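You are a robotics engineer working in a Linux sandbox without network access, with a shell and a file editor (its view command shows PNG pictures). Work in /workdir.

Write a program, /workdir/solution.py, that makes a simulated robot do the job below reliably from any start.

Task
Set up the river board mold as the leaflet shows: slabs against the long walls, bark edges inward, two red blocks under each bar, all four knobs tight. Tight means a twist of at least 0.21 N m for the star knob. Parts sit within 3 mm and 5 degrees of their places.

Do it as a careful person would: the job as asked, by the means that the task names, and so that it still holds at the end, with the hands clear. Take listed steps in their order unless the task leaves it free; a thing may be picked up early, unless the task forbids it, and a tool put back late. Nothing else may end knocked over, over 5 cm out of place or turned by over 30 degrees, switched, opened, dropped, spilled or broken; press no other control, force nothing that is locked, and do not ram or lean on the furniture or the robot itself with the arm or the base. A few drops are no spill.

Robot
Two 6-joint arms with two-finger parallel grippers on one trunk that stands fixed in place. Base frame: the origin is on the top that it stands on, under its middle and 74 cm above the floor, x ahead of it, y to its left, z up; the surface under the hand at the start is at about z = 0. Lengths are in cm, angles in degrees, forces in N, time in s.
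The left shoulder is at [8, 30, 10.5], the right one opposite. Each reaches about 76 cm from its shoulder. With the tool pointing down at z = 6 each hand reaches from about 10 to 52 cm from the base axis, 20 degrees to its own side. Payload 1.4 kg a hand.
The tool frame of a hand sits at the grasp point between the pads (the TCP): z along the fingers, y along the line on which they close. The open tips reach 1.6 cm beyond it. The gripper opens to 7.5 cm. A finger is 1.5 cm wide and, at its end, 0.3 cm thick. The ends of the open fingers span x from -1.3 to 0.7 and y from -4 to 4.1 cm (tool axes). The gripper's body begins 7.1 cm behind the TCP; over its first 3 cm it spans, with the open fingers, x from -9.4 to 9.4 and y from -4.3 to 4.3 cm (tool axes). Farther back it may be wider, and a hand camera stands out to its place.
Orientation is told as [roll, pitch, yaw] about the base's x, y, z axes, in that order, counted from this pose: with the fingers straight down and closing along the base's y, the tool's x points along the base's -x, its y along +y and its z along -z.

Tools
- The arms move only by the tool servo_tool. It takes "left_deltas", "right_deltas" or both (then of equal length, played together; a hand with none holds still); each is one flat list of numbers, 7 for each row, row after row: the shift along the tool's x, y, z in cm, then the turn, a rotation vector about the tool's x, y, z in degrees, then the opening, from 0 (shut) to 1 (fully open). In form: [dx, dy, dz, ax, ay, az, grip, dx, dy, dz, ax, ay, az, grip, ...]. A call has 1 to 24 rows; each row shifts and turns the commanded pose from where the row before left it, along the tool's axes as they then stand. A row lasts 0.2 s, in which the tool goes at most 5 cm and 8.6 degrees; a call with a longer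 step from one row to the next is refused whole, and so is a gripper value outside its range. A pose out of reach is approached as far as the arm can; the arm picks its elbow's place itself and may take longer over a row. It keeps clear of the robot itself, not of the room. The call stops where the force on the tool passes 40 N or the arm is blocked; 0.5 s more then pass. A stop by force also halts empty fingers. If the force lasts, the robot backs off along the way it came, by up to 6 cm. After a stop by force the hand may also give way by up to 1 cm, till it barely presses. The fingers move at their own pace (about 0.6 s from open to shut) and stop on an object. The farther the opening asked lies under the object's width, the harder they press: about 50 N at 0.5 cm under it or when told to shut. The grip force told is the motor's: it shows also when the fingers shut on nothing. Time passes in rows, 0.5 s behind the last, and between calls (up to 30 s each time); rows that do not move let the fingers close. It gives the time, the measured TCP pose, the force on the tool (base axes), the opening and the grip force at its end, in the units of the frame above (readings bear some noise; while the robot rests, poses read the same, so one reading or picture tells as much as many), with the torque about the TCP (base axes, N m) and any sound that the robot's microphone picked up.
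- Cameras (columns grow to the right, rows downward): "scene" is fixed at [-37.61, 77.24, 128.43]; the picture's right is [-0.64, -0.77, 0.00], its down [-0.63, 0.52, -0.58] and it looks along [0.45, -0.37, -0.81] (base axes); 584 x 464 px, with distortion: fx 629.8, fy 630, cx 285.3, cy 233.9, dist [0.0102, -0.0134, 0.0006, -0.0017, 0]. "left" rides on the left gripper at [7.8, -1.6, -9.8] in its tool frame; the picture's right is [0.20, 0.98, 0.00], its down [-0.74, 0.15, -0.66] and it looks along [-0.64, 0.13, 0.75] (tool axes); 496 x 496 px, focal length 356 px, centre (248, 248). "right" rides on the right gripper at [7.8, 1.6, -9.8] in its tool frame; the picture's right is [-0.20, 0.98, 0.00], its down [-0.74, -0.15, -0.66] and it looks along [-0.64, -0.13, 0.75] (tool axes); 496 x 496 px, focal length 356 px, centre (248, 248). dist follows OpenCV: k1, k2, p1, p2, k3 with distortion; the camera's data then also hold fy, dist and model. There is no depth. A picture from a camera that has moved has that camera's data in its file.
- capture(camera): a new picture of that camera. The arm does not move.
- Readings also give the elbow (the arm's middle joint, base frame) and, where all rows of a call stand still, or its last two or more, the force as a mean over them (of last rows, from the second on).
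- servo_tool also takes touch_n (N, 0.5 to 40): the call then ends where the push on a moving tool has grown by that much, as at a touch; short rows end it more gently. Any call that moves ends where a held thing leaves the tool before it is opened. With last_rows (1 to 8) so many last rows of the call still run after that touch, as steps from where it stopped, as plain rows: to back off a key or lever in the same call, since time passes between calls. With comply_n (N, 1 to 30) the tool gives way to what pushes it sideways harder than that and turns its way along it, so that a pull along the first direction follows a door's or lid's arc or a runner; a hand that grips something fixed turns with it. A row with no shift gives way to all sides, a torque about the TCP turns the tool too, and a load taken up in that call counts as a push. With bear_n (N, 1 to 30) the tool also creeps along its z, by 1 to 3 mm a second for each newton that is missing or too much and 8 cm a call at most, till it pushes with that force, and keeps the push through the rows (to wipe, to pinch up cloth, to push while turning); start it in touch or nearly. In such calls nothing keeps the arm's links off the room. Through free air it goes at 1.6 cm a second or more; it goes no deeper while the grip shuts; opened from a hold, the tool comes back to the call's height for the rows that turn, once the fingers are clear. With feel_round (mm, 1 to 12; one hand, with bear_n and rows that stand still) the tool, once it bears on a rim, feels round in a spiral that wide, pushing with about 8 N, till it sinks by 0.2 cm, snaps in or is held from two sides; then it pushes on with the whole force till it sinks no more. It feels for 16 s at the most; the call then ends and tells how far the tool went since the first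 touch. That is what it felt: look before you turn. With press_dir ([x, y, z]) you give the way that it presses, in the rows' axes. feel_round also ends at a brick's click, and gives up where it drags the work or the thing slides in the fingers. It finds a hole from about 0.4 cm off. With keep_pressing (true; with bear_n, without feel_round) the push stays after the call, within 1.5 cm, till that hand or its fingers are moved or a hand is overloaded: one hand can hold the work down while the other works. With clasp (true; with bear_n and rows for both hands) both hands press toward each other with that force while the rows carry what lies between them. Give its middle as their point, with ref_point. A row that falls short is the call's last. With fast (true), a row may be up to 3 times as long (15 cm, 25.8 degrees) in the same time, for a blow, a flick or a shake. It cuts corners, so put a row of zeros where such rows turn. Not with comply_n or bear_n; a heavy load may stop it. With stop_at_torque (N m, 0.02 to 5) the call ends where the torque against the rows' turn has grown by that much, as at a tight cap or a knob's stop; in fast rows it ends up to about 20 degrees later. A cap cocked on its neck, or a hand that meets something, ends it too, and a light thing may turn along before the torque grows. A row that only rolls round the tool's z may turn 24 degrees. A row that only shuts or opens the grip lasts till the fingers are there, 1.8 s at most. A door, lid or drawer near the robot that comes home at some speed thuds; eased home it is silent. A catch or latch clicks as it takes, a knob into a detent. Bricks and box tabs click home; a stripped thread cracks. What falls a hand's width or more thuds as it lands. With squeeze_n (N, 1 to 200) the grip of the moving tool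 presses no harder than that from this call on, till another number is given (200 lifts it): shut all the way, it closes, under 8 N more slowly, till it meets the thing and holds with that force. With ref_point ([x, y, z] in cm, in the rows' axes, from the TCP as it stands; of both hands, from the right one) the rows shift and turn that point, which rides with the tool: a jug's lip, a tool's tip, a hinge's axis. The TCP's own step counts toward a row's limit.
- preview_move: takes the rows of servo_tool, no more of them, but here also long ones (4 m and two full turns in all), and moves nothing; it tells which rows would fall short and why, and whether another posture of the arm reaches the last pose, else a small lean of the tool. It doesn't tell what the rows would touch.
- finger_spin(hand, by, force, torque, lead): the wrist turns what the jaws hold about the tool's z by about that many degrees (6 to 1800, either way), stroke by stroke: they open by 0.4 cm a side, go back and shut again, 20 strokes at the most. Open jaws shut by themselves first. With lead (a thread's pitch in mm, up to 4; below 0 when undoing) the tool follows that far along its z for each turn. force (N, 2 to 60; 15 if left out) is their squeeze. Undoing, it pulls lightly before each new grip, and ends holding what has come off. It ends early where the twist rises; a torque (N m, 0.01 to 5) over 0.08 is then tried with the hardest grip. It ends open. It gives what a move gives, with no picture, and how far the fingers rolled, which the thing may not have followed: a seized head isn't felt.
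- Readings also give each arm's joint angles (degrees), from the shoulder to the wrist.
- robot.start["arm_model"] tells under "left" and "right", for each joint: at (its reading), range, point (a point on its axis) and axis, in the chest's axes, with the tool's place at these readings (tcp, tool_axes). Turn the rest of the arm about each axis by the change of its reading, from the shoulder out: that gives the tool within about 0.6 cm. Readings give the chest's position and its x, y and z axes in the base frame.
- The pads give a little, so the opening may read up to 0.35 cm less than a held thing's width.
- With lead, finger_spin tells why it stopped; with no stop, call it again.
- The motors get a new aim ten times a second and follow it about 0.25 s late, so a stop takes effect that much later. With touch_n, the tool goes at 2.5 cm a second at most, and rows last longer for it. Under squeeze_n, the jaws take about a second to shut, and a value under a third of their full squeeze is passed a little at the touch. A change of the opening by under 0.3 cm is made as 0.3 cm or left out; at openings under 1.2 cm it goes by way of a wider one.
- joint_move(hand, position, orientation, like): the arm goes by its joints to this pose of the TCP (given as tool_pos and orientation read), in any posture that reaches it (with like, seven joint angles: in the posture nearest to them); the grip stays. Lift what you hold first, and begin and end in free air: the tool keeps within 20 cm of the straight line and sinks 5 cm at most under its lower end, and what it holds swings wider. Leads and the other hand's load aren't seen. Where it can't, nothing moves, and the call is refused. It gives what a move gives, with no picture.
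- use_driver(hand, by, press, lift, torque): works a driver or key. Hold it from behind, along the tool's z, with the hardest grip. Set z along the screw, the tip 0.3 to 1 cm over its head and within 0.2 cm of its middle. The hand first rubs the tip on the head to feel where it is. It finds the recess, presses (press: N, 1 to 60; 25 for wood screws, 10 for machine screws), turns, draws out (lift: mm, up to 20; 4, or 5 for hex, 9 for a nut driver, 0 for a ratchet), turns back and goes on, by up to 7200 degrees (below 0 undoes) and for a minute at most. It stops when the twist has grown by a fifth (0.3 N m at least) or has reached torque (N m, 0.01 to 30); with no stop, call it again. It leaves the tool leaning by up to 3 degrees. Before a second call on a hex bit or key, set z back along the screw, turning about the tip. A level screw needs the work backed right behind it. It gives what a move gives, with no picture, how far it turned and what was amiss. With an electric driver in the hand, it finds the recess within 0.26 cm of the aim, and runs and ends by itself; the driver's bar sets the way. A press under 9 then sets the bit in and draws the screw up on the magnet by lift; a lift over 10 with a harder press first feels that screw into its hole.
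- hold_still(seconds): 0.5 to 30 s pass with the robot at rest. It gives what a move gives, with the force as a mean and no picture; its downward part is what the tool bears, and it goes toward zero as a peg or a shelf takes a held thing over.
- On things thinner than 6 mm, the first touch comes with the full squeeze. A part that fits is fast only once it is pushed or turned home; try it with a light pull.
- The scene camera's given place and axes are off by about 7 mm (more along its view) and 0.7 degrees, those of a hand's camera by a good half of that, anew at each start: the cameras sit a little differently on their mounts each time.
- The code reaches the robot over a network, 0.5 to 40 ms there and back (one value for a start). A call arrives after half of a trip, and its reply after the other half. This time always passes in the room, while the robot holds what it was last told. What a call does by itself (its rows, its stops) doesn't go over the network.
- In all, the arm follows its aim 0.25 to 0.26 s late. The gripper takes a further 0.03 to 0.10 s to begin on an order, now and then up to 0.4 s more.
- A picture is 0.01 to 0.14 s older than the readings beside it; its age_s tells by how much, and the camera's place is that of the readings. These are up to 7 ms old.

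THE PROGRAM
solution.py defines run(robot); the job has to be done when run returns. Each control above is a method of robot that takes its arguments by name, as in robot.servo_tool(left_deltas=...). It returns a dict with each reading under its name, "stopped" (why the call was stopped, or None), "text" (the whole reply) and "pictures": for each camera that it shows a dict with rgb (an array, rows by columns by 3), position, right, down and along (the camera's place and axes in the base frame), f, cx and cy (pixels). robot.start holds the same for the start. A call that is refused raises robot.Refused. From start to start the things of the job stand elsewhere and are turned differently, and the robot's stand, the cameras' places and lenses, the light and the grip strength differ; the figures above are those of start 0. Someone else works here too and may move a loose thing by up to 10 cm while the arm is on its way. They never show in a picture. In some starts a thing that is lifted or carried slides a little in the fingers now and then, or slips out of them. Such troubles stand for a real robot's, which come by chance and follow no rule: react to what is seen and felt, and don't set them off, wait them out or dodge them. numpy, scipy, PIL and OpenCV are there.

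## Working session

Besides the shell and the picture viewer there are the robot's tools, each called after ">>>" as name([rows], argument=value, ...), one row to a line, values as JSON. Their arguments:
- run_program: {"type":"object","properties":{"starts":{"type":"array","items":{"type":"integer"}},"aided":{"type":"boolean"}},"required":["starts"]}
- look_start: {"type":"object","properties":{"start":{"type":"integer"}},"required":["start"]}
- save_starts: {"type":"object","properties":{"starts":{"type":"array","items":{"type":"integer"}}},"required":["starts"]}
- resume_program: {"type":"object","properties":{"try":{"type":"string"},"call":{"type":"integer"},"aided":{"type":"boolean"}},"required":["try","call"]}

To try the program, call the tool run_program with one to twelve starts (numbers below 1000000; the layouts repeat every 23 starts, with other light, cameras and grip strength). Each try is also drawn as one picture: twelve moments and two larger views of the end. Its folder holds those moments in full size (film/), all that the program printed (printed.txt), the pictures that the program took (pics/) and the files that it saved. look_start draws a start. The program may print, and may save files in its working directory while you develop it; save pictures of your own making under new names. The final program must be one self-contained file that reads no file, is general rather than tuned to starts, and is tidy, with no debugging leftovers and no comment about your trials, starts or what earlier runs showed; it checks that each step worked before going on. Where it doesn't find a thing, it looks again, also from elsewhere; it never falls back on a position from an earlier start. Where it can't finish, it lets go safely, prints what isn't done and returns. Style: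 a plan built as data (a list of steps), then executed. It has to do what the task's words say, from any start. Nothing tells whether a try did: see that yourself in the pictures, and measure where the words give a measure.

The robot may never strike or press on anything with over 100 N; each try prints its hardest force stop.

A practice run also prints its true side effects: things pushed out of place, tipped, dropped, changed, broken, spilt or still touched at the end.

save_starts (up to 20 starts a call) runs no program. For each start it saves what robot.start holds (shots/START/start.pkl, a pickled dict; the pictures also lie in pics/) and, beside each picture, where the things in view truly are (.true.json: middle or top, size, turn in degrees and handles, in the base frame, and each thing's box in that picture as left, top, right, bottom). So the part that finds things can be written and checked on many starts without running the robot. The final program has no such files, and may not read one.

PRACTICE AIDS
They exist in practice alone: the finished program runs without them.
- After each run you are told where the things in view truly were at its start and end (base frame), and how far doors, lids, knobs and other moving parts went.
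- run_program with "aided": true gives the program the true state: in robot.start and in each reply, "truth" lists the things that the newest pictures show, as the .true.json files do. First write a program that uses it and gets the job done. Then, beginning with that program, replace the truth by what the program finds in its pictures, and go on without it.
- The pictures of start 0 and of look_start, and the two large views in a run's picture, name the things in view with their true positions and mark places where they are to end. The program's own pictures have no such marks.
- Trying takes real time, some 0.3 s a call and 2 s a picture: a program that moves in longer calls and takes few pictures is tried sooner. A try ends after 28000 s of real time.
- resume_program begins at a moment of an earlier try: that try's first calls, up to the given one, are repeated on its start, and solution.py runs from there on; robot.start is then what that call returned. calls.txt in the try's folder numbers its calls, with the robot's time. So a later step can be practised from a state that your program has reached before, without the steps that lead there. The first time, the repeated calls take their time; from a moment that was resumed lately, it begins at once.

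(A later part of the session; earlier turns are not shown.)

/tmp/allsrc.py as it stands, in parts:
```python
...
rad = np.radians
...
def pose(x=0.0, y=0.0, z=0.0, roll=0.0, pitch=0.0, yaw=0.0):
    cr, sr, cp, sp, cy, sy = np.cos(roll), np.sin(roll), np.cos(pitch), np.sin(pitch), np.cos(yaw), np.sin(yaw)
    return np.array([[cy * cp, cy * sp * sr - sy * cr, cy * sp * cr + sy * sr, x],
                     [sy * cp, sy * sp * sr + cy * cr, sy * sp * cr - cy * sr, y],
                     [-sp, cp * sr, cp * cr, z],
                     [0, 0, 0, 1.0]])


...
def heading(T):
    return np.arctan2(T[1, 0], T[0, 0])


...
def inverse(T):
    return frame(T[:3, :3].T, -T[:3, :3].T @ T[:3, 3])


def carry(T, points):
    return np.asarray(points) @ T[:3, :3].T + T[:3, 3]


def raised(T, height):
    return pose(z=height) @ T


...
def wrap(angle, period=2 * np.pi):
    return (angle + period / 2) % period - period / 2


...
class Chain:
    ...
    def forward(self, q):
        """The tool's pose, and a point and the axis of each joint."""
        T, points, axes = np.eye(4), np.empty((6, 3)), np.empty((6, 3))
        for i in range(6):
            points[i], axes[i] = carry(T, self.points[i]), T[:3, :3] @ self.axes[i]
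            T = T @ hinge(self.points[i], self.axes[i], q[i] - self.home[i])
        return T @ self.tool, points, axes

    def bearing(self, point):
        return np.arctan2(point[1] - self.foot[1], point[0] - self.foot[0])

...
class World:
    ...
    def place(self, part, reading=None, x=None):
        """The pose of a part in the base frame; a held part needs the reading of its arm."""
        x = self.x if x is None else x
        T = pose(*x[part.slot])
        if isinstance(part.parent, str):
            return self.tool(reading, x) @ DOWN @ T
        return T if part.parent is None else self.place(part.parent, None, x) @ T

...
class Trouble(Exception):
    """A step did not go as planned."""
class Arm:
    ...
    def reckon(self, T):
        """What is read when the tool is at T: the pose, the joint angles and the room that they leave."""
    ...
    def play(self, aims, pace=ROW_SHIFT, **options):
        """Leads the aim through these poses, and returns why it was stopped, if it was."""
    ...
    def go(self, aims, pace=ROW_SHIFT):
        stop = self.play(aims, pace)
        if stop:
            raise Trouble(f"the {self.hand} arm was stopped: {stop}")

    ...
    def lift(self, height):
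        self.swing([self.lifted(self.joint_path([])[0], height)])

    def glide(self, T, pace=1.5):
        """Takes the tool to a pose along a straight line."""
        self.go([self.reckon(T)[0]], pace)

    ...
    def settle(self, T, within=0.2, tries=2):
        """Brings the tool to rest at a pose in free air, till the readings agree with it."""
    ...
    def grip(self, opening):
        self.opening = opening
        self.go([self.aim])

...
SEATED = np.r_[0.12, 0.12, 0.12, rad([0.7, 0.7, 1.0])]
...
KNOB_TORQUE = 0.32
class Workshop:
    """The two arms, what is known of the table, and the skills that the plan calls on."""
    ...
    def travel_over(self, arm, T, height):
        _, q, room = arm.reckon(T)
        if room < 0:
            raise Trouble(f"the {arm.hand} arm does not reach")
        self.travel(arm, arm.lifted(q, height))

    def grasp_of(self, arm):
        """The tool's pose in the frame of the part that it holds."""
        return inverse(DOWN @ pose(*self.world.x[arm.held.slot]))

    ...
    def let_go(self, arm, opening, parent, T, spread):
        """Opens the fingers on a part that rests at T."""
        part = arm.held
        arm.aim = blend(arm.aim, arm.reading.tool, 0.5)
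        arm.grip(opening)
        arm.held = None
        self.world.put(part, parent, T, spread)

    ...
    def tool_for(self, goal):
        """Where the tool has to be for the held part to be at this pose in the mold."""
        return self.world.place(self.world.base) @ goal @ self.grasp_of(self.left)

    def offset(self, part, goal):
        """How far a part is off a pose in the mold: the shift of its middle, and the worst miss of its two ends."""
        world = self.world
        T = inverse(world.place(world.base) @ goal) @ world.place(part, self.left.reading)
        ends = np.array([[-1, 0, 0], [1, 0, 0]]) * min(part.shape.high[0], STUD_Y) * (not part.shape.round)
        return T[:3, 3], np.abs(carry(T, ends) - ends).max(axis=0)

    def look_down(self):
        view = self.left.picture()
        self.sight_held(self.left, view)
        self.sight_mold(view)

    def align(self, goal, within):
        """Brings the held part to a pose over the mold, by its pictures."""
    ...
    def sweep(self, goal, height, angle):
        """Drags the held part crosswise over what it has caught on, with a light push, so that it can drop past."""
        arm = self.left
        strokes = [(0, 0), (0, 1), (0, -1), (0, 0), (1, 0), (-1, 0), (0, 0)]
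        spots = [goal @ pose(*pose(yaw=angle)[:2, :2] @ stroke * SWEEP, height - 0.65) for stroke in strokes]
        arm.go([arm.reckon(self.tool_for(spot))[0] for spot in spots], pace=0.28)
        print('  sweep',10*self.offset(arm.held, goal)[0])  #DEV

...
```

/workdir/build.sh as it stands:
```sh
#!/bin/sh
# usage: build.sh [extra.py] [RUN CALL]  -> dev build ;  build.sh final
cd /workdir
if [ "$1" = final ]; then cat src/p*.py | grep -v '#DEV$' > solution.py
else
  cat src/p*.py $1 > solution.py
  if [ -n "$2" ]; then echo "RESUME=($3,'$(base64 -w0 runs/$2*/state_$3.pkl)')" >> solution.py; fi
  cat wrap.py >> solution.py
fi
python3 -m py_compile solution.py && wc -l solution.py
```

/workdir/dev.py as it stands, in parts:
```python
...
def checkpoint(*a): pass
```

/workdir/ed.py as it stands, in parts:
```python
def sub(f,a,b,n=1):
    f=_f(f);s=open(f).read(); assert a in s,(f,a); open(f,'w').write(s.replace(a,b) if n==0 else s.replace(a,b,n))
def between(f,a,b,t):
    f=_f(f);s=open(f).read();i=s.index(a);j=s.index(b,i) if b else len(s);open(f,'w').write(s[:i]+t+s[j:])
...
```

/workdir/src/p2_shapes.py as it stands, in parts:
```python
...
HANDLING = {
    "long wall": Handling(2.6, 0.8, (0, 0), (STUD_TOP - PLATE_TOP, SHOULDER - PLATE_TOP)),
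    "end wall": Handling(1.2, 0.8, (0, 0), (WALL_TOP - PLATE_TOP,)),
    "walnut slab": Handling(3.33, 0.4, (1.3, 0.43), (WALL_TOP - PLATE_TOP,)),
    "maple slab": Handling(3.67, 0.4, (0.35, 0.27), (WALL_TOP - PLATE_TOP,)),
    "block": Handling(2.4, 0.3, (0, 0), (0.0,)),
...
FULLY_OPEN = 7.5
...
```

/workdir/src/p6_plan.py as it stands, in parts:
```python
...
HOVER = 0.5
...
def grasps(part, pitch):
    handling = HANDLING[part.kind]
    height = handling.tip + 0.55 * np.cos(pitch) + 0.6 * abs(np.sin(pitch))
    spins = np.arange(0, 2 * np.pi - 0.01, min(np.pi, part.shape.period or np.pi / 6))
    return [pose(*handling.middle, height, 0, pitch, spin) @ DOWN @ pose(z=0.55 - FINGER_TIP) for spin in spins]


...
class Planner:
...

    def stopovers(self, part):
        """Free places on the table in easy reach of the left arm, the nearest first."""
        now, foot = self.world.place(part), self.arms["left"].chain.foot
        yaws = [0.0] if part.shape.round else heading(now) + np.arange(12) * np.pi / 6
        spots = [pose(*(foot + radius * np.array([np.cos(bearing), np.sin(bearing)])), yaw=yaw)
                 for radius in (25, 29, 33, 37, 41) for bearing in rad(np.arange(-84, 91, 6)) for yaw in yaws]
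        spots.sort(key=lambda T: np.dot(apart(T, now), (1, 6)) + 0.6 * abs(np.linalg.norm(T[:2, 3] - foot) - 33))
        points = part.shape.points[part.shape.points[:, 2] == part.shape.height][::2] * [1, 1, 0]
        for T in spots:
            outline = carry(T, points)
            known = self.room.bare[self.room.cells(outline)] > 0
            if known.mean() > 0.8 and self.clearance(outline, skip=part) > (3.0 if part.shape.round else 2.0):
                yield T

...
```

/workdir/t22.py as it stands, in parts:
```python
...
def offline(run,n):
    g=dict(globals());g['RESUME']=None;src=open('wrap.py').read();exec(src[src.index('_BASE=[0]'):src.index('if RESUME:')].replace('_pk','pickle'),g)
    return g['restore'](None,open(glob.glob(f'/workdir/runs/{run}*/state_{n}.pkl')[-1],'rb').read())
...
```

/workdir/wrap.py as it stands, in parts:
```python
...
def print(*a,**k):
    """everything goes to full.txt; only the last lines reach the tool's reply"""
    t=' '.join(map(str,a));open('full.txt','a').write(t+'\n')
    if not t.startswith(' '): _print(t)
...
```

```bash
cd /workdir && cat src/p7*.py src/p8*.py; cat x5.py
```

```text
# ---------------------------------------------------------------- the work

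KIT = ["base"] + ["long wall"] * 2 + ["walnut slab", "maple slab"] + ["end wall", "bar"] * 2 + ["block", "knob"] * 4


def vantage(swing, reach, side):
    """A posture from which a hand's camera looks steeply down, to the inner (1) or outer (-1) side of its arm."""
    shoulder, elbow, wrist, tilt = {"near": (-28, 102, 82, 22), "middle": (-10, 88, 81, 22), "far": (10, 66, 78, 27)}[reach]
    return rad([swing, shoulder, elbow, wrist, 90 - side * tilt, side * 104])


VANTAGES = {
    "left": [vantage(0, "near", -1), vantage(-20, "near", -1), vantage(-55, "middle", -1), vantage(-60, "far", -1),
             vantage(-40, "far", -1), vantage(-70, "far", 1), vantage(-90, "near", 1), vantage(-45, "near", 1),
             vantage(5, "middle", 1)],
    "right": [vantage(40, "middle", 1), vantage(45, "near", 1), vantage(15, "near", 1), vantage(-15, "near", 1),
              vantage(20, "middle", 1), vantage(45, "middle", -1)]}
PARKED = {"left": vantage(-25, "near", 1), "right": vantage(-30, "near", -1)}

STILL = np.r_[0.03, 0.03, 0, 0, 0, rad(0.1)]
IN_HAND = np.r_[0.3, 0.1, 0.3, rad([1.5, 2.5, 1.5])]
SEATED = np.r_[0.12, 0.12, 0.12, rad([0.7, 0.7, 1.0])]
SWEEP = 1.1
SLAB_GAP = 1.35
KNOB_TORQUE = 0.32


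class Workshop:
    """The two arms, what is known of the table, and the skills that the plan calls on."""

    def __init__(self, robot):
        self.robot, self.world, self.room = robot, World(KIT), Room()
        self.arms = {hand: Arm(robot, hand, self.world) for hand in ("left", "right")}
        self.left = self.arms["left"]
        self.planner = Planner(self.world, self.room, self.arms)

    # ---- looking

    def survey(self):
        """Finds the errors of arms and cameras, the parts, and what else stands on the table."""
        world, views = self.world, []
        for hand, arm in self.arms.items():
            world.match_fingers(View(self.robot.start["pictures"][hand], arm.reading))
            arm.swing([arm.lifted(arm.reading.q, 6), PARKED[hand] if hand == "right" else VANTAGES[hand][0]])
        for hand, arm in self.arms.items():
            for q in VANTAGES[hand]:
                arm.swing([q])
                views.append(arm.picture())
            arm.swing([PARKED[hand]])
        prior = world.P.copy()
        for view in views:
            self.read(view, least=0.8)
        world.P = prior
        for part in world.parts:
            world.loosen(part.slot, lying(2.0, rad(6)))
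        for view in views:
            self.read(view, least=0.62)
            self.room.add(world, view)
        self.room.finish()
        print('survey',sum(p.known for p in world.parts),np.degrees(world.x[:6]))  #DEV

    def read(self, view, least):
        """Sets a picture right by the parts that are known, and looks for the others in it."""
        world = self.world
        world.open(view)
        known = world.in_view(view)
        share = world.match(view, known) if known else None
        absent = set()
        for part in world.parts if share is None or share > 0.45 else ():
            if part.known and part.parent is None and vacant(world, view, part):
                part.known = False
            if not part.known and part.kind not in absent and not discover(world, view, part, least):
                absent.add(part.kind)

    def seek(self, part):
        """Looks for a part from above, first where it was last and then all over the table."""
        world, last = self.world, self.world.place(part)[:2, 3]
        part.known = False
        looks = [(arm, q + [shift, 0, 0, 0, 0, 0], shift) for shift in (0, rad(-11))
                 for hand, arm in self.arms.items() for q in VANTAGES[hand]]
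        looks.sort(key=lambda look: np.linalg.norm(look[0].truly(look[1])[:2, 3] - last) - 200 * look[2])
        for arm, q, _ in looks:
            self.travel(arm, q)
            view = arm.picture()
            if discover(world, view, part, 0.62):
                return
        raise Trouble(f"the {part.kind} was not found")

    def sight_loose(self, arm, part):
        """Looks at a part that lies on the table."""
        world, view = self.world, arm.picture()
        if not (world.follow(view, [part], [lying(0.5, rad(2.5))], 0.7)
                or discover(world, view, part, 0.62, world.place(part)[:2, 3], 13)):
            self.seek(part)

    def sight_held(self, arm, view):
        """Measures how the part sits in the fingers."""
        part = arm.held
        if abs(arm.reading.opening - HANDLING[part.kind].width) > 0.75:
            raise Trouble(f"the {part.kind} is not in the fingers")
        if not self.world.follow(view, [part], [0.25 * IN_HAND, IN_HAND, IN_HAND * [3, 1, 2, 1, 4, 1]], 0.65):
            raise Trouble(f"the {part.kind} does not show in the fingers")
        print('   held',np.r_[self.world.x[part.slot[:3]],np.degrees(self.world.x[part.slot[3:]])],arm.reading.opening)  #DEV

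    def sight_mold(self, view):
        """Sets the picture right by the base and what is seated on it."""
        world = self.world
        parts = [world.base] + [part for part in world.parts if part.known and part.parent is world.base]
        if world.follow(view, parts, [STILL, lying(0.4, rad(1.5))], 0.55) is False:
            raise Trouble("the mold is not where it was")

    # ---- carrying

    def travel(self, arm, q):
        """Takes an arm to a posture, with the other one out of its way."""
        for other in self.arms.values():
            if other is not arm and np.abs(other.reading.q - PARKED[other.hand]).max() > 0.1:
                other.swing(self.planner.path(other, PARKED[other.hand]))
        arm.swing(self.planner.path(arm, q))

    def travel_over(self, arm, T, height):
        _, q, room = arm.reckon(T)
        if room < 0:
            raise Trouble(f"the {arm.hand} arm does not reach")
        self.travel(arm, arm.lifted(q, height))

    def grasp_of(self, arm):
        """The tool's pose in the frame of the part that it holds."""
        return inverse(DOWN @ pose(*self.world.x[arm.held.slot]))

    def pick(self, part, take):
        """Takes a part from the table. Tells whether it did: it does not if the part was moved meanwhile."""
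        world, arm = self.world, take.arm
        planned, height = world.place(part), part.shape.height + 1.3
        arm.opening = take.opening
        self.travel_over(arm, planned @ take.approach, height)
        here = arm.reading
        self.sight_loose(arm, part)
        now = world.place(part)
        if part.shape.round:
            now = min(alike(part, now), key=lambda T: apart(T, planned)[1])
        distance, angle = apart(now, planned)
        print(' pick',part.kind,arm.hand,numbers(now)[[0,1,5]],'moved %.2f %.1f'%(distance,np.degrees(angle)))  #DEV
        T = now @ take.approach
        if arm.reading is not here or distance > 1.5 or angle > rad(15) or arm.reckon(T)[2] < rad(0.5):
            return False
        q = arm.reckon(T)[1]
        arm.swing([arm.lifted(q, height), arm.lifted(q, 0.6)])
        arm.settle(T)
        arm.grip(0)
        arm.held = part
        world.put(part, arm.hand, DOWN @ inverse(take.grasp), IN_HAND)
        arm.lift(2.5)
        self.sight_held(arm, arm.picture())
        return True

    def let_go(self, arm, opening, parent, T, spread):
        """Opens the fingers on a part that rests at T."""
        part = arm.held
        arm.aim = blend(arm.aim, arm.reading.tool, 0.5)
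        arm.grip(opening)
        arm.held = None
        self.world.put(part, parent, T, spread)

    def set_down(self, arm, goal, opening):
        """Puts the held part on the table."""
        part = arm.held
        self.travel_over(arm, goal @ self.grasp_of(arm), 2.5)
        self.sight_held(arm, arm.picture())
        T = goal @ self.grasp_of(arm)
        arm.settle(raised(T, 0.6), tries=1)
        arm.glide(raised(T, -0.5), pace=0.3)
        x, y, *_, yaw = numbers(self.world.place(part, arm.reading))
        print(' set down',numbers(self.world.place(part, arm.reading)))  #DEV
        self.let_go(arm, opening, None, pose(x, y, yaw=yaw), lying(0.2, rad(1.5)))
        arm.lift(part.shape.height + 1.5)

    def fetch(self, part, seats):
        """Gets a part into the left hand, held so that it can go on one of these seats. Returns its number."""
        for _ in range(7):
            if not part.known:
                self.seek(part)
            take, seat, stopover = self.planner.route(part, seats)
            if self.pick(part, take):
                if seat is not None:
                    return seat
                self.set_down(take.arm, stopover, take.opening)
        raise Trouble(f"the {part.kind} could not be taken")

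    # ---- seating

    def tool_for(self, goal):
        """Where the tool has to be for the held part to be at this pose in the mold."""
        return self.world.place(self.world.base) @ goal @ self.grasp_of(self.left)

    def offset(self, part, goal):
        """How far a part is off a pose in the mold: the shift of its middle, and the worst miss of its two ends."""
        world = self.world
        T = inverse(world.place(world.base) @ goal) @ world.place(part, self.left.reading)
        ends = np.array([[-1, 0, 0], [1, 0, 0]]) * min(part.shape.high[0], STUD_Y) * (not part.shape.round)
        return T[:3, 3], np.abs(carry(T, ends) - ends).max(axis=0)

    def look_down(self):
        view = self.left.picture()
        self.sight_held(self.left, view)
        self.sight_mold(view)

    def align(self, goal, within):
        """Brings the held part to a pose over the mold, by its pictures."""
        arm = self.left
        for _ in range(3):
            arm.settle(self.tool_for(goal), within=0.15)
            self.look_down()
            shift, miss = self.offset(arm.held, goal)
            print('  align',10*shift,10*miss)  #DEV
            if miss[:2].max() < within:
                return

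    def sink(self, goal, height):
        """Lowers the held part to a height over its seat with trembling joints. Returns the height that it gets to."""
        arm = self.left
        start, end = arm.aim, arm.reckon(self.tool_for(raised(goal, height)))[0]
        count = max(5, int(apart(start, end)[0] / 0.4))
        aims = [blend(start, end, (i + 1) / count) for i in range(count)] + [end] * 3
        rows = np.arange(len(aims))
        arm.go(arm.shaken(aims, 0.6 * (-1) ** rows * np.minimum(1, rows[::-1] / 4)))
        shift, miss = self.offset(arm.held, goal)
        print('  sink %.2f'%height,10*shift,10*miss,arm.reading.force)  #DEV
        return shift[2]

    def sweep(self, goal, height, angle):
        """Drags the held part crosswise over what it has caught on, with a light push, so that it can drop past."""
        arm = self.left
        strokes = [(0, 0), (0, 1), (0, -1), (0, 0), (1, 0), (-1, 0), (0, 0)]
        spots = [goal @ pose(*pose(yaw=angle)[:2, :2] @ stroke * SWEEP, height - 0.65) for stroke in strokes]
        arm.go([arm.reckon(self.tool_for(spot))[0] for spot in spots], pace=0.28)
        print('  sweep',10*self.offset(arm.held, goal)[0])  #DEV

    def insert(self, goal):
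        """Leads the held part past its ledges and onto its seat. It never leans on one by more than a few newtons."""
        ledges = HANDLING[self.left.held.kind].ledges
        height, angles = ledges[0] + HOVER, list(rad([0, 45, 180, 225, 90, 135, 270, 315]))
        self.align(raised(goal, height), within=0.08)
        while angles:
            ledge = next((ledge for ledge in ledges if ledge < height + 0.7), 0)
            before, height = height, self.sink(goal, max(min(height, ledge) - 0.9, -0.55))
            if height < 0.3 or height < 0.45 and ledge == 0:
                return
            if height > before - 0.3:
                self.align(raised(goal, height + HOVER), within=0.12)
                self.sweep(goal, height, angles.pop(0))
        raise Trouble(f"the {self.left.held.kind} does not go in")

    def bring(self, part, seat):
        """Carries the held part to well over its seat, and returns the pose that it is to take there."""
        arm, entry = self.left, HANDLING[part.kind].ledges[0]
        ease, goal = self.planner.seat_ease(part, self.grasp_of(arm), seat)
        if not ease:
            raise Trouble(f"the {part.kind} cannot be seated as it is held")
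        self.travel_over(arm, self.tool_for(raised(goal, entry + HOVER)), 1.5)
        self.look_down()
        return goal

    def release(self, goal, spare):
        """Lets go of a seated part and draws the fingers up."""
        arm, part = self.left, self.left.held
        self.let_go(arm, arm.reading.opening + spare, self.world.base, goal, SEATED)
        arm.lift(max(3.0, HANDLING[part.kind].ledges[0] + 0.5))

    def inspect(self, part, goal):
        """Looks at a seated part and returns how far its ends are off their places."""
        arm = self.left
        arm.opening = FULLY_OPEN
        arm.lift(2.0)
        view = arm.picture()
        part.known = False
        self.sight_mold(view)
        part.known = True
        if not self.world.follow(view, [part], [0 * SEATED, 4 * SEATED], 0.6):
            raise Trouble(f"the {part.kind} does not show at its place")
        shift, miss = self.offset(part, goal)
        print(' INSPECT',part.kind,10*shift,10*miss)  #DEV
        return shift, miss

    def fit(self, part, seat):
        """Seats a wall or a bar."""
        goal = self.bring(part, seat)
        self.insert(goal)
        self.release(goal, 1.4)
        self.inspect(part, goal)

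    def lay_slab(self, part, seat):
        """Lowers a slab a finger's width off its wall, then pushes it there by its bark edge."""
        arm, world, handling = self.left, self.world, HANDLING[part.kind]
        goal = self.bring(part, seat)
        self.insert(goal)
        self.release(goal, 0.7)
        home = goal @ pose(y=SLAB_GAP)
        for beyond in (1.2, 1.6):
            bark = world.place(world.base) @ home @ pose(handling.middle[0], SLAB_BACK - handling.width - 0.4, 0.6 + FINGER_TIP)
            spin = min((DOWN, pose(yaw=np.pi) @ DOWN), key=lambda T: apart(bark @ T, arm.tool())[1])
            start = bark @ pose(y=-SLAB_GAP - 0.6) @ spin
            arm.opening = 0
            arm.swing([arm.lifted(arm.reckon(start)[1], 3.5)])
            arm.settle(raised(start, 1.8), tries=1)
            arm.glide(raised(start, -0.2), pace=0.6)
            arm.glide(bark @ pose(y=beyond) @ spin, pace=0.3)
            print('  push',numbers(inverse(bark)@arm.tool())[:3],arm.reading.force)  #DEV
            arm.glide(bark @ pose(y=-0.8) @ spin, pace=0.6)
            arm.lift(3.5)
            world.put(part, world.base, home, SEATED)
            if self.inspect(part, home)[0][1] > -0.15:
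                return

    def lay_block(self, part, seat):
        goal = self.bring(part, seat)
        self.align(raised(goal, HOVER), within=0.1)
        self.sink(goal, -0.25)
        self.release(goal, 1.2)
        self.inspect(part, goal)

    def screw(self, part, seat):
        arm = self.left
        goal = self.bring(part, seat)
        entry = HANDLING[part.kind].ledges[0]
        self.align(raised(goal, entry + HOVER), within=0.07)
        self.sink(goal, entry - 0.6)


# ---------------------------------------------------------------- the plan

Step = namedtuple("Step", "name kinds seats skill")
ACROSS = np.pi / 2

PLAN = [
    Step("long walls over the studs", ["long wall"] * 2,
         [pose(yaw=side) @ pose(0, STUD_Y, PLATE_TOP) for side in (0, np.pi)], Workshop.fit),
    Step("end walls into the slots", ["end wall"] * 2,
         [pose(x, 0, PLATE_TOP, yaw=ACROSS) for x in (-SLOT_X, SLOT_X)], Workshop.fit),
    Step("slabs against the long walls", ["walnut slab", "maple slab"],
         [pose(yaw=side) @ pose(0, WALL_FACE - SLAB_BACK - SLAB_GAP, PLATE_TOP) for side in (0, np.pi)], Workshop.lay_slab),
    Step("blocks on the slabs", ["block"] * 4,
         [pose(x, y, SLAB_TOP) for x in (-STUD_X, STUD_X) for y in (-BLOCK_Y, BLOCK_Y)], Workshop.lay_block),
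    Step("bars over the studs", ["bar"] * 2,
         [pose(x, 0, WALL_TOP, yaw=ACROSS) for x in (-STUD_X, STUD_X)], Workshop.fit),
    Step("knobs tight", ["knob"] * 4,
         [pose(x, y, BAR_TOP) for x in (-STUD_X, STUD_X) for y in (-STUD_Y, STUD_Y)], Workshop.screw),
]


def carry_out(shop, step):
    """Seats the parts of one step, the nearest first."""
    parts = [part for part in shop.world.parts if part.kind in step.kinds]
    while any(part.seat is None for part in parts):
        checkpoint(shop)  #DEV
        part = min((part for part in parts if part.seat is None),
                   key=lambda part: np.linalg.norm(shop.world.place(part)[:2, 3] - shop.left.chain.foot))
        free = [i for i in range(len(step.seats)) if all(other.seat != i for other in parts)]
        index = free[shop.fetch(part, [step.seats[i] for i in free])]
        step.skill(shop, part, step.seats[index])
        part.seat = index
        if part.kind == "knob": raise SystemExit  #DEV


def run(robot):
    np.set_printoptions(precision=2,suppress=True,linewidth=200)  #DEV
    shop = Workshop(robot)
    shop.survey()
    for step in PLAN:
        carry_out(shop, step)
def run(robot):
    np.set_printoptions(precision=2,suppress=True,linewidth=200)
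    self=Workshop(robot);arm=self.left;part=arm.held;goal=part.goal;W=self.world
    H=lambda:10*self.offset(part,goal)[0]
    W.put(part,'left',pose(0,0,-2.2,yaw=W.x[part.slot[5]]),IN_HAND)
    def tru():
        r=robot.capture(camera='left');T=r['truth'];T=T['things'] if isinstance(T,dict) else T
        return [(t['centre'],t['yaw']) for t in T if t['name']=='star knob' and t['centre'][2]>3]
    def roll(deg,step,g,**k):
        n=int(np.ceil(abs(deg)/step));r=robot.servo_tool(left_deltas=[0,0,0,0,0,deg/n,g]*n,**k);arm.aim=arm.aim@pose(yaw=rad(deg));arm.note(r);return r
    self.look_down()
    for a in (0,45,180,225):
        self.align(raised(goal,1.9),.07)
        arm.glide(self.tool_for(raised(goal,.5)),.2);h=H()[2]/10
        if h>1.05: self.sweep(goal,h,rad(a))
        arm.glide(self.tool_for(raised(goal,.2)),.2);print('in?',H(),tru())
        if H()[2]<10: break
    roll(np.degrees(arm.reading.q[5])-90,20,0)
    total=0
    for k in range(30):
        q0=arm.reading.q[5];r=roll(180,10,0,stop_at_torque=.25);total+=np.degrees(q0-arm.reading.q[5])
        print(k,'%.0f'%total,H(),arm.reading.force,r['left_ft_torque'],arm.reading.opening,tru(),r['stopped'])
        if k==0: arm.glide(raised(arm.tool(),.2))
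        if r['stopped']: break
        arm.grip(4.6);roll(-180,22.5,4.6/7.5);arm.grip(0)
    print(r['text'][-400:])
    if np.degrees(arm.reading.q[5])<-30: arm.grip(4.6);roll(-120,22.5,4.6/7.5);arm.grip(0)
    q0=arm.reading.q[5]
    for k in range(14):
        r=roll(3,1,0);print('%.1f'%np.degrees(q0-arm.reading.q[5]),r['left_ft_torque'],arm.reading.opening,tru(),r['stopped'],[v for n,v in r.items() if 'sound' in n or 'heard' in n])
```

```bash
cd /workdir && cut -c1-220 runs/021_start0/full.txt | head -120
```

```text
    [pic 0]
   follow knob 1.0 0.075
   held [ -0.06  -0.04  -2.4    0.23   0.   -60.54] 2.97
   follow base 0.9 0.03
   settle [ 0.8  0.5 -1. ] [-0.11  0.02  0.09]
   settle [-0.8 -0.4  0.6] [-0.01  0.05 -0.21]
    [pic 1]
   follow knob 1.0 0.075
   held [ -0.09  -0.05  -2.41   0.25  -0.16 -60.56] 2.97
   follow base 0.8 0.03
   follow base 0.81 0.4
  align [-0.94  0.06  0.13] [0.94 0.06 0.13]
   settle [ 0.21  0.72 -0.54] [0.09 0.01 0.17]
    [pic 2]
   follow knob 0.98 0.075
   held [ -0.1   -0.06  -2.42   0.28  -0.15 -60.56] 2.97
   follow base 0.8 0.03
   follow base 0.8 0.4
  align [ 0.44 -0.22 -0.25] [0.44 0.22 0.25]
  sweep [-0.06  0.6   6.3 ]
in? [0.35 0.86 6.1 ] [([29.5, 39.1, 7.9], -158.0)]
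0 158 [-2.65 -2.29  4.48] [8.3 0.9 4.8] [-0.3, 0.68, 0.02] 2.79 [([29.5, 39.1, 7.8], 18.0)] None
1 317 [  4.13 -19.15   9.8 ] [ 3.6 -2.8  2.8] [0.05, 0.0, 0.04] 0.0 [([29.5, 39.1, 7.8], -27.0)] None
2 477 [  4.8  -19.39  10.28] [ 3.6 -2.2  0.6] [0.01, -0.01, 0.08] 0.0 [([29.5, 39.1, 7.8], -111.0)] None
3 636 [  4.45 -19.78   9.72] [ 5.5 -1.2  2.8] [0.0, 0.03, 0.04] 0.0 [([29.5, 39.1, 7.8], 156.0)] None
4 795 [  3.82 -19.38   9.15] [ 4.  -1.2  1.7] [0.02, -0.05, 0.05] 0.0 [([29.5, 39.1, 7.7], 62.0)] None
5 954 [  3.41 -19.57   8.92] [ 5.4 -2.   2.4] [0.01, 0.0, 0.07] 0.0 [([29.5, 39.1, 7.7], -18.0)] None
6 1114 [  5.89 -18.71   9.57] [ 4.4 -0.7  2. ] [0.0, -0.07, 0.03] 0.0 [([29.5, 39.1, 7.7], -112.0)] None
7 1273 [  3.98 -19.22   8.75] [ 3.7 -0.1 -0.1] [-0.03, -0.04, 0.01] 0.0 [([29.5, 39.1, 7.6], 165.0)] None
8 1433 [  4.22 -18.73   8.85] [ 5.3 -0.3  1.5] [0.01, -0.01, 0.01] 0.0 [([29.5, 39.1, 7.6], 105.0)] None
9 1592 [  3.12 -19.72   9.58] [ 5.1 -0.2  2.8] [-0.1, 0.03, 0.05] 0.0 [([29.5, 39.1, 7.6], 25.0)] None
10 1752 [  5.68 -18.16   8.78] [ 4.4 -1.   1.4] [-0.01, -0.04, 0.07] 0.0 [([29.5, 39.1, 7.6], -25.0)] None
11 1911 [  3.85 -19.51   9.26] [ 5.3 -1.9  2.2] [0.0, 0.0, 0.04] 0.0 [([29.5, 39.1, 7.5], -109.0)] None
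12 2070 [  5.67 -17.88   8.18] [ 5.  -2.2  2. ] [0.01, -0.04, 0.04] 0.0 [([29.5, 39.1, 7.5], -166.0)] None
13 2229 [  4.8  -18.89   9.6 ] [ 4.8 -2.2  2.7] [0.02, 0.02, 0.04] 0.0 [([29.5, 39.1, 7.5], 121.0)] None
14 2388 [  6.42 -17.44   8.54] [ 2.8 -1.8  1.1] [0.03, -0.01, 0.02] 0.0 [([29.5, 39.1, 7.5], 24.0)] None
15 2548 [  6.84 -17.04   8.36] [ 5.8 -0.5  1.3] [0.0, 0.0, 0.04] 0.0 [([29.5, 39.1, 7.4], -63.0)] None
16 2707 [  4.53 -18.41   8.8 ] [ 3.4 -1.   1.2] [0.01, -0.03, 0.07] 0.0 [([29.5, 39.1, 7.4], -145.0)] None
17 2866 [-0.37 -9.71 13.42] [ 0.4 -1.   3.3] [-0.01, -0.03, 0.06] 0.0 [([29.5, 39.1, 7.4], 153.0)] None
18 3026 [  5.99 -17.16   8.77] [3.  1.  0.1] [-0.02, -0.06, 0.01] 0.0 [([29.5, 39.1, 7.4], 100.0)] None
19 3186 [  4.51 -18.7    9.01] [ 4.1 -1.1  0.9] [0.03, -0.05, 0.04] 0.0 [([29.5, 39.1, 7.3], 32.0)] None
20 3345 [  6.41 -17.44   8.77] [ 2.7  0.2 -0.5] [-0.06, -0.06, 0.03] 0.0 [([29.5, 39.1, 7.3], -21.0)] None
21 3504 [  3.65 -18.22   8.68] [ 4.3 -0.5  0.8] [-0.01, -0.05, 0.03] 0.0 [([29.5, 39.1, 7.3], -89.0)] None
22 3663 [  3.72 -18.9    8.68] [ 4.2 -0.8  1.4] [0.02, -0.03, 0.07] 0.0 [([29.5, 39.1, 7.3], -150.0)] None
23 3823 [  7.32 -15.93   8.73] [ 3.2 -0.5  0.1] [-0.01, -0.07, 0.03] 0.0 [([29.5, 39.1, 7.3], 153.0)] None
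24 3982 [  3.38 -18.31   8.69] [ 5.7 -0.7  1.4] [-0.08, -0.01, 0.03] 0.0 [([29.5, 39.1, 7.2], 91.0)] None
25 4142 [  2.72 -18.57   8.09] [ 5.4 -0.2  2.2] [-0.06, 0.01, -0.01] 0.0 [([29.5, 39.1, 7.2], 38.0)] None
26 4301 [-1.76 -9.04 11.84] [ 2.6 -0.2  3.3] [0.0, 0.01, 0.07] 0.0 [([29.5, 39.1, 7.2], -26.0)] None
       ~~~~^^^
  File "solution.py", line 1391, in run
    arm.grip(4.6);roll(-180,22.5,4.6/7.5);arm.grip(0)
                                          ~~~~~~~~^^^
  File "solution.py", line 847, in grip
    self.go([self.aim])
    ~~~~~~~^^^^^^^^^^^^
  File "solution.py", line 816, in go
    raise Trouble(f"the {self.hand} arm was stopped: {stop}")
<run_path>.Trouble: the left arm was stopped: stopped in row 1 (left hand): the held thing left the tool; the commanded pose is now the measured one

calls 149 pics 31 real 632 robot 631
```

```bash
cd /workdir && cat ed.py t22.py && python3 - <<'E'
from t22 import *
shop=offline('017_start0',404)
c=shop.left.chain
print(np.degrees(c.limits))
T,p,a=c.forward(c.home)
print(carry(inverse(T),p), a@T[:3,:3])
E
```

```text
def sub(f,a,b,n=1):
    f=_f(f);s=open(f).read(); assert a in s,(f,a); open(f,'w').write(s.replace(a,b) if n==0 else s.replace(a,b,n))
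def between(f,a,b,t):
    f=_f(f);s=open(f).read();i=s.index(a);j=s.index(b,i) if b else len(s);open(f,'w').write(s[:i]+t+s[j:])
import glob
def _f(f): return glob.glob('/workdir/src/p%s*.py'%f)[0] if isinstance(f,int) else f
from dev import *
import zlib
def offline(run,n):
    g=dict(globals());g['RESUME']=None;src=open('wrap.py').read();exec(src[src.index('_BASE=[0]'):src.index('if RESUME:')].replace('_pk','pickle'),g)
    return g['restore'](None,open(glob.glob(f'/workdir/runs/{run}*/state_{n}.pkl')[-1],'rb').read())
if __name__=='__main__':
    S=offline('015_start3',237);W=S.world;P=S.planner;part=W.parts[4];print(part.kind,numbers(W.place(part)),numbers(W.place(W.base)))
    print(len(P.takes(part)))
    for seat in PLAN[2].seats:
        for g in grasps(part,0):
            T=W.place(W.base)@seat@g;_,q,room=S.left.reckon(T)
            print(P.seat_ease(part,g,seat)[0],np.degrees(q),P.hand_clearance(S.left,T,3.67+.6,part))
[[-148.  173.]
 [ -88.  118.]
 [   2.  175.]
 [ -88.   88.]
 [   2.  178.]
 [-118.  118.]]
[[ 33.6    0.55   6.68]
 [ 31.63   0.49   2.58]
 [ 20.69   0.16 -21.44]
 [ -4.41  -0.08 -24.02]
 [ -8.35  -0.04 -16.63]
 [ -4.41  -0.01 -13.09]] [[-0.01  0.01  1.  ]
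 [-0.01  1.   -0.01]
 [-0.01  1.   -0.01]
 [-0.01  1.   -0.01]
 [-1.   -0.01 -0.  ]
 [ 0.    0.   -1.  ]]
```

```bash
cd /workdir && python3 - <<'E'
from ed import *
sub(6,'''    def stopovers(self, part):''','''    def stroke(self, part, seat):
        """The longest turn that the hand can give a knob on this seat: the tool's first pose over it, and the angle."""
        arm, centre = self.arms["left"], self.world.place(self.world.base) @ seat
        yaws = arm.chain.bearing(centre[:2, 3]) - heading(centre) + rad(np.arange(120, -121, -15))
        tools = [pose(z=0.3, yaw=yaw) @ grasps(part, 0)[0] for yaw in yaws]
        eases = np.array([self.ease(arm, centre @ T, FULLY_OPEN, part) for T in tools])
        eases *= [arm.reckon(raised(centre @ T, HANDLING["knob"].ledges[0] + HOVER))[2] > rad(1.5) for T in tools]
        for steps in (12, 8, 4):
            ease, first = max((eases[i:i + steps + 1].min(), i) for i in range(len(tools) - steps))
            if ease:
                return tools[first], rad(15 * steps)
        raise Trouble("the hand has no room to turn a knob")

    def stopovers(self, part):''')
between(7,'    def screw(self, part, seat):',None,'''    # ---- screwing

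    def twist(self, stud, tool, angle, step):
        """Turns the tool clockwise about a stud. Returns the angle that it got through, and whether the twist stopped it."""
        arm, before = self.left, heading(self.left.reading.tool)
        aims = [arm.reckon(stud @ pose(yaw=-yaw) @ tool)[0] for yaw in np.arange(step, angle + 1e-6, step)]
        stop = arm.play(aims, stop_at_torque=KNOB_TORQUE)
        turned = wrap(before - heading(arm.reading.tool) - np.pi / 2) + np.pi / 2
        print('  twist %.0f'%np.degrees(turned),10*(inverse(stud)@arm.tool())[:3,3],arm.reading.force,arm.reading.opening,stop)  #DEV
        if stop and "torque" not in stop:
            raise Trouble(f"turning the knob was stopped: {stop}")
        return turned, bool(stop)

    def start_thread(self, part, seat, tool, angle):
        """Sets the held knob on its stud and turns it till it withstands a light pull."""
        arm, entry = self.left, HANDLING[part.kind].ledges[0]
        for way in rad([0, 45, 180, 225, 90, 135]):
            goal = seat @ pose(yaw=heading(tool) - heading(self.grasp_of(arm)))
            self.travel_over(arm, self.tool_for(raised(goal, entry + HOVER)), 0.5)
            self.look_down()
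            self.align(raised(goal, entry + HOVER), within=0.07)
            arm.glide(self.tool_for(raised(goal, 0.5)), pace=0.2)
            if self.offset(part, goal)[0][2] > entry - 0.4:
                self.sweep(goal, entry - 0.2, way)
            arm.glide(self.tool_for(raised(goal, 0.2)), pace=0.2)
            print('  on stud',10*self.offset(part, goal)[0])  #DEV
            stud = self.world.place(self.world.base) @ goal
            self.twist(stud, raised(self.grasp_of(arm), 0.2), angle, rad(7.4))
            low = arm.tool()
            arm.glide(raised(low, 1.8), pace=0.3)
            print('  pull',10*(arm.tool()-low)[:3,3],arm.reading.force)  #DEV
            if arm.tool()[2, 3] - low[2, 3] < 0.6:
                arm.glide(low)
                return
            arm.lift(1.0)
        raise Trouble("the knob does not take to its thread")

    def regrip(self, stud, tool):
        """Opens the fingers round a knob, turns back and takes it again."""
        arm = self.left
        arm.grip(FULLY_OPEN)
        back = wrap(heading(stud @ tool) - heading(arm.reading.tool) - np.pi / 2) + np.pi / 2
        arm.go([arm.reckon(stud @ pose(z=0.6, yaw=-back * share) @ tool)[0] for share in np.linspace(1, 0, 13)])
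        arm.settle(stud @ tool, within=0.4)
        arm.grip(0)
        if abs(arm.reading.opening - HANDLING["knob"].width) > 0.6:
            raise Trouble("the fingers have missed the knob")

    def screw(self, part, seat):
        arm, world = self.left, self.world
        tool, angle = self.planner.stroke(part, seat)
        self.start_thread(part, seat, tool, angle)
        self.let_go(arm, FULLY_OPEN, world.base, seat, SEATED)
        stud, total = world.place(world.base) @ seat, angle
        while total < 9 * 2 * np.pi:
            self.regrip(stud, tool)
            turned, tight = self.twist(stud, tool, angle, rad(5))
            total += turned
            print(' total %.0f'%np.degrees(total),TRU(self))  #DEV
            if tight:
                return PROBE(self,stud,tool,turned)  #DEV
                return
        raise Trouble("the knob does not get tight")


''')
E
cat > x5.py <<'E'
def TRU(self):
    r=self.robot.capture(camera='left');T=r['truth'];T=T['things'] if isinstance(T,dict) else T
    return [(t['centre'],t['yaw']) for t in T if t['name']=='star knob' and t['centre'][2]>3]
def PROBE(self,stud,tool,turned):
    arm=self.left;robot=self.robot
    print(robot.log[-2][2]['text'][-900:])
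    checkpoint(self)
    self.regrip(stud,tool)
    for k in range(1,17):
        aim=arm.reckon(stud@pose(yaw=-rad(2*k))@tool)[0];st=arm.play([aim]);r=robot.log[-1][2]
        print('%d %.1f'%(2*k,np.degrees(wrap(heading(stud@tool)-heading(arm.tool())))),r['left_ft_torque'],arm.reading.force,arm.reading.opening,TRU(self),st,[v for n,v in r.items() if 'sound' in n or 'heard' in n])
def run(robot):
    np.set_printoptions(precision=2,suppress=True,linewidth=200)
    self=Workshop(robot);arm=self.left;part=arm.held;goal=part.goal
    self.screw(part,pose(*goal[:3,3]))
E
./build.sh x5.py 017_start0 404
```

```text
1522 solution.py
```

>>> resume_program(try="017_start0", call=404, aided=true)

```text
start 0: the program ran to its end; ended at 1076 s after 149 calls; force stops 0; side effects: mold knob1 is still touched; picture: runs/022_start0/film.png
truly, at the start (base frame, cm): mold base middle [34.3, 31.3, 3.8], turned -9.0 degrees; long white wall middle [40.1, 49.8, 1.5], turned -1.0 degrees; yellow end wall middle [12.4, 55.2, 1.5], turned -136.0 degrees; clamp bar middle [40.6, 63.4, 0.5], turned -98.0 degrees; long white wall middle [38.4, 56.7, 1.5], turned 0.0 degrees; yellow end wall middle [41.0, 72.5, 1.5], turned -83.0 degrees; clamp bar middle [37.0, -4.3, 0.5], turned 91.0 degrees; dark walnut slab middle [42.8, 12.7, 0.9], turned -178.0 degrees; pale maple slab middle [34.6, 2.2, 0.9], turned -179.0 degrees; red block middle [11.8, 1.2, 0.6], turned -50.0 degrees; red block middle [19.7, -2.1, 0.6], turned 27.0 degrees; red block middle [37.9, -14.1, 0.6], turned -108.0 degrees; red block middle [49.2, -5.6, 0.6], turned -107.0 degrees; star knob middle [24.9, 76.4, 1.0], turned 14.0 degrees; star knob middle [25.9, 71.1, 1.0], turned 168.0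 degrees; star knob middle [24.4, -15.7, 1.0], turned -61.0 degrees
truly, at the end (base frame, cm): mold base middle [34.3, 31.3, 3.8], turned -9.0 degrees; long white wall middle [35.5, 38.2, 3.7], turned -9.0 degrees; yellow end wall middle [23.0, 33.0, 3.7], turned 171.0 degrees; clamp bar middle [28.4, 32.1, 5.7], turned -9.0 degrees; long white wall middle [33.3, 24.3, 3.7], turned 171.0 degrees; clamp bar middle [40.3, 30.4, 5.7], turned -9.0 degrees; dark walnut slab middle [34.8, 34.9, 3.1], turned -9.0 degrees; pale maple slab middle [33.7, 27.7, 3.1], turned 171.0 degrees; red block middle [29.2, 35.8, 4.6], turned 108.0 degrees; star knob middle [24.9, 76.4, 1.0], turned 14.0 degrees; star knob middle [29.5, 39.1, 7.1], turned 139.0 degrees; star knob middle [24.4, -15.7, 1.0], turned -61.0 degrees; star knob middle [46.8, -12.9, 1.0], turned 7.0 degrees; yellow paint jar middle [28.0, -32.0, 5.1], turned -112.0 degrees; red paint jar middle [55.0, 66.0, 5.1], turned -89.0 degrees; green paint jar middle [43.0, -30.0, 5.1], turned -96.0 degrees
time_s: 1053.8
left_tool_pos: [28.96, 39.12, 8.46]
left_orientation: [1.8, -0.5, 39.1]
left_ft_force: [0.3, -0.6, 0.1]
left_ft_torque: [0.2, 0.1, -0.12]
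left_grip_width: 2.78
left_grasp_force: 49.6
left_joint angles: [-23.2, 4.6, 0.0, 109.0, 66.5, 91.8, 15.9]
left_elbow: [9.79, 31.61, 36.8]
right_tool_pos: [19.28, -49.33, 27.26]
right_orientation: [-20.3, 25.5, 64.8]
right_ft_force: [0.0, -0.2, -0.5]
right_ft_torque: [0.04, -0.04, 0.03]
right_grip_width: 5.42
right_grasp_force: 0.0
right_joint angles: [-29.6, -28.2, 0.0, 102.5, 81.7, 112.1, -103.8]
right_elbow: [-3.08, -24.81, 33.81]
left joints allow a turn about the tool's z of: [140.0, -100.0]
chest position: [-0.01, 0.01, 10.48]
chest axes: [[1.0, 0.0, 0.0], [0.0, 1.0, 0.0], [0.0, 0.0, 1.0]]
stopped in row 11 (left hand): the torque grew by the amount asked; the commanded pose is now the measured one
2 0.4 [-0.08, 0.07, 0.24] [-2.2 -2.3 -0.5] 2.79 [([29.5, 39.1, 7.1], 161.0)] None []
4 1.6 [0.19, -0.06, 0.37] [-2.  -2.9  0.4] 2.78 [([29.5, 39.1, 7.1], 161.0)] None []
6 2.7 [0.07, 0.05, 0.38] [-1.5 -1.6  0.2] 2.78 [([29.5, 39.1, 7.1], 160.0)] None []
8 5.1 [0.09, 0.03, 0.34] [-1.  -0.7  0.4] 2.78 [([29.5, 39.1, 7.1], 158.0)] None []
10 5.9 [0.01, 0.22, 0.44] [-0.6 -1.1  0.5] 2.78 [([29.5, 39.1, 7.1], 157.0)] None []
12 8.1 [-0.2, -0.2, 0.4] [-4.6 -0.5 -2.5] 2.78 [([29.5, 39.1, 7.1], 155.0)] None []
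14 9.5 [0.05, -0.31, 0.52] [-4.1 -1.1 -2.9] 2.78 [([29.5, 39.1, 7.1], 154.0)] None []
16 11.1 [-0.03, 0.25, 0.54] [-0.9 -0.7 -0.1] 2.78 [([29.5, 39.1, 7.1], 153.0)] None []
18 13.1 [0.09, 0.26, 0.65] [ 0.9 -2.1  0.2] 2.78 [([29.5, 39.1, 7.1], 151.0)] None []
20 15.1 [0.01, 0.0, 0.55] [-1.8 -1.3  0. ] 2.78 [([29.5, 39.1, 7.1], 149.0)] None []
22 16.7 [-0.12, -0.12, 0.71] [-2.5 -1.1  0.6] 2.78 [([29.5, 39.1, 7.1], 147.0)] None []
24 18.7 [-0.09, -0.1, 0.64] [-1.8  0.2  0. ] 2.78 [([29.5, 39.1, 7.1], 146.0)] None []
26 20.5 [-0.1, -0.21, 0.77] [-3.7  0.   0.5] 2.78 [([29.5, 39.1, 7.1], 144.0)] None []
28 22.2 [-0.17, -0.28, 0.76] [-1.3  0.1  0. ] 2.79 [([29.5, 39.1, 7.1], 143.0)] None []
30 24.1 [-0.15, -0.38, 0.8] [-3.6 -0.9  0.2] 2.79 [([29.5, 39.1, 7.1], 141.0)] None []
32 25.6 [-0.09, -0.2, 0.83] [-3.3 -0.2  0.3] 2.79 [([29.5, 39.1, 7.1], 139.0)] None []
calls 150 pics 32 real 653 robot 648
```

```bash
cd /workdir && grep -v "pic \|follow" runs/022_start0/full.txt | cut -c1-200 | head -70; ls runs/022_start0; tail -5 runs/022_start0/printed.txt | cut -c1-300
```

```text
   held [  0.14  -0.03  -2.61   2.09  -2.98 -60.7 ] 2.97
   settle [ 0.65  1.28 -0.64] [-0.15  0.08  0.18]
   settle [-0.35 -0.92 -0.44] [-0.06 -0.03 -0.12]
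   held [  0.05  -0.05  -2.55   1.68  -2.24 -60.74] 2.97
  align [-1.92 -2.09  0.64] [1.92 2.09 0.64]
   settle [-0.91 -1.    0.45] [-0.07  0.2  -0.06]
   settle [0.89 0.7  0.35] [ 0.11 -0.21  0.05]
   held [  0.    -0.05  -2.51   1.33  -1.71 -60.75] 2.97
  align [ 0.73 -0.05  0.52] [0.73 0.05 0.52]
   settle [ 0.36 -0.2   0.73] [-0.04 -0.01  0.01]
   held [ -0.03  -0.04  -2.47   1.06  -1.34 -60.78] 2.97
  align [-0.06 -0.39  1.26] [0.06 0.39 1.26]
  sweep [-0.12  2.16  5.62]
  on stud [0.56 1.49 5.44]
  twist 177 [-1.58 -2.97 29.32] [3.9 0.5 4.3] 2.97 None
  pull [-0.96 -0.31  1.15] [ -2.2   2.7 -14.4]
   settle [-1.09 -0.3   0.36] [ 0.2  -0.27  0.17]
  twist 179 [-0.41  1.28 23.18] [ 0.5 -0.5  1.2] 2.98 None
 total 359 [([29.5, 39.1, 7.8], -172.0)]
   settle [ 1.11 -0.5   0.66] [ 0.   -0.16 -0.12]
  twist 179 [ 0.09  0.3  23.37] [1.3 0.2 0.5] 2.98 None
 total 538 [([29.5, 39.1, 7.7], 10.0)]
   settle [-0.59  0.2  -0.14] [-0.07  0.25 -0.21]
  twist 178 [-0.44  0.95 22.7 ] [-0.4 -1.1 -0.4] 2.97 None
 total 716 [([29.5, 39.1, 7.6], -168.0)]
   settle [ 0.71 -1.2   0.76] [-0.   -0.26 -0.03]
  twist 179 [-0.14 -0.01 23.36] [ 2.3 -0.9  1.5] 2.95 None
 total 896 [([29.5, 39.1, 7.6], 15.0)]
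   settle [-0.69  0.1  -0.24] [-0.17  0.26 -0.11]
  twist 179 [-0.09  0.82 22.73] [3.1 0.2 0. ] 2.92 None
 total 1074 [([29.5, 39.1, 7.5], -162.0)]
   settle [ 0.21 -1.2   0.36] [ 0.1  -0.16 -0.12]
  twist 179 [ 0.2  -0.35 23.46] [2.7 0.6 1.1] 2.78 None
 total 1253 [([29.5, 39.1, 7.5], 28.0)]
   settle [-0.99  0.2   0.36] [0.03 0.24 0.19]
  twist 179 [-0.02  0.76 23.16] [ 0.7 -1.2  0.5] 2.76 None
 total 1432 [([29.5, 39.1, 7.4], -151.0)]
   settle [ 0.11 -0.5   0.16] [-0.09 -0.05 -0.12]
  twist 179 [-0.03  0.33 22.86] [ 0.8 -0.9  1.5] 2.78 None
 total 1611 [([29.5, 39.1, 7.3], 30.0)]
   settle [ 1.61 -0.1   0.66] [ 0.1  -0.16 -0.22]
  twist 179 [-0.43  1.39 23.38] [1.4 1.9 1. ] 2.77 None
 total 1790 [([29.5, 39.1, 7.3], -150.0)]
   settle [-0.79 -0.9   0.36] [-0.08  0.05 -0.02]
  twist 179 [-0.06  0.35 23.18] [ 2.1 -0.4  1.5] 2.78 None
 total 1969 [([29.5, 39.1, 7.2], 29.0)]
   settle [-0.19 -0.3   0.66] [ 0.11  0.04 -0.12]
  twist 179 [-0.06  0.69 23.46] [3.7 0.2 0.6] 2.77 None
 total 2148 [([29.5, 39.1, 7.2], -151.0)]
   settle [ 0.01 -0.6  -0.44] [-0.08  0.15  0.18]
  twist 48 [ 0.67  0.67 22.65] [ 0.3 -0.6  0.1] 2.78 stopped in row 11 (left hand): the torque grew by the amount asked; the commanded pose is now the measured one
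 total 2196 [([29.5, 39.1, 7.1], 161.0)]
time_s: 1053.8
left_tool_pos: [28.96, 39.12, 8.46]
left_orientation: [1.8, -0.5, 39.1]
left_ft_force: [0.3, -0.6, 0.1]
left_ft_torque: [0.2, 0.1, -0.12]
left_grip_width: 2.78
left_grasp_force: 49.6
left_joint angles: [-23.2, 4.6, 0.0, 109.0, 66.5, 91.8, 15.9]
left_elbow: [9.79, 31.61, 36.8]
right_tool_pos: [19.28, -49.33, 27.26]
right_orientation: [-20.3, 25.5, 64.8]
right_ft_force: [0.0, -0.2, -0.5]
right_ft_torque: [0.04, -0.04, 0.03]
right_grip_width: 5.42
right_grasp_force: 0.0
right_joint angles: [-29.6, -28.2, 0.0, 102.5, 81.7, 112.1, -103.8]
right_elbow: [-3.08, -24.81, 33.81]
left joints allow a turn about the tool's z of: [140.0, -100.0]
calls.txt
film
film.png
full.txt
log.pkl
pics
printed.txt
solution.py
state_517.pkl
views.pkl
28 22.2 [-0.17, -0.28, 0.76] [-1.3  0.1  0. ] 2.79 [([29.5, 39.1, 7.1], 143.0)] None []
30 24.1 [-0.15, -0.38, 0.8] [-3.6 -0.9  0.2] 2.79 [([29.5, 39.1, 7.1], 141.0)] None []
32 25.6 [-0.09, -0.2, 0.83] [-3.3 -0.2  0.3] 2.79 [([29.5, 39.1, 7.1], 139.0)] None []
calls 150 pics 32 real 653 robot 648
```

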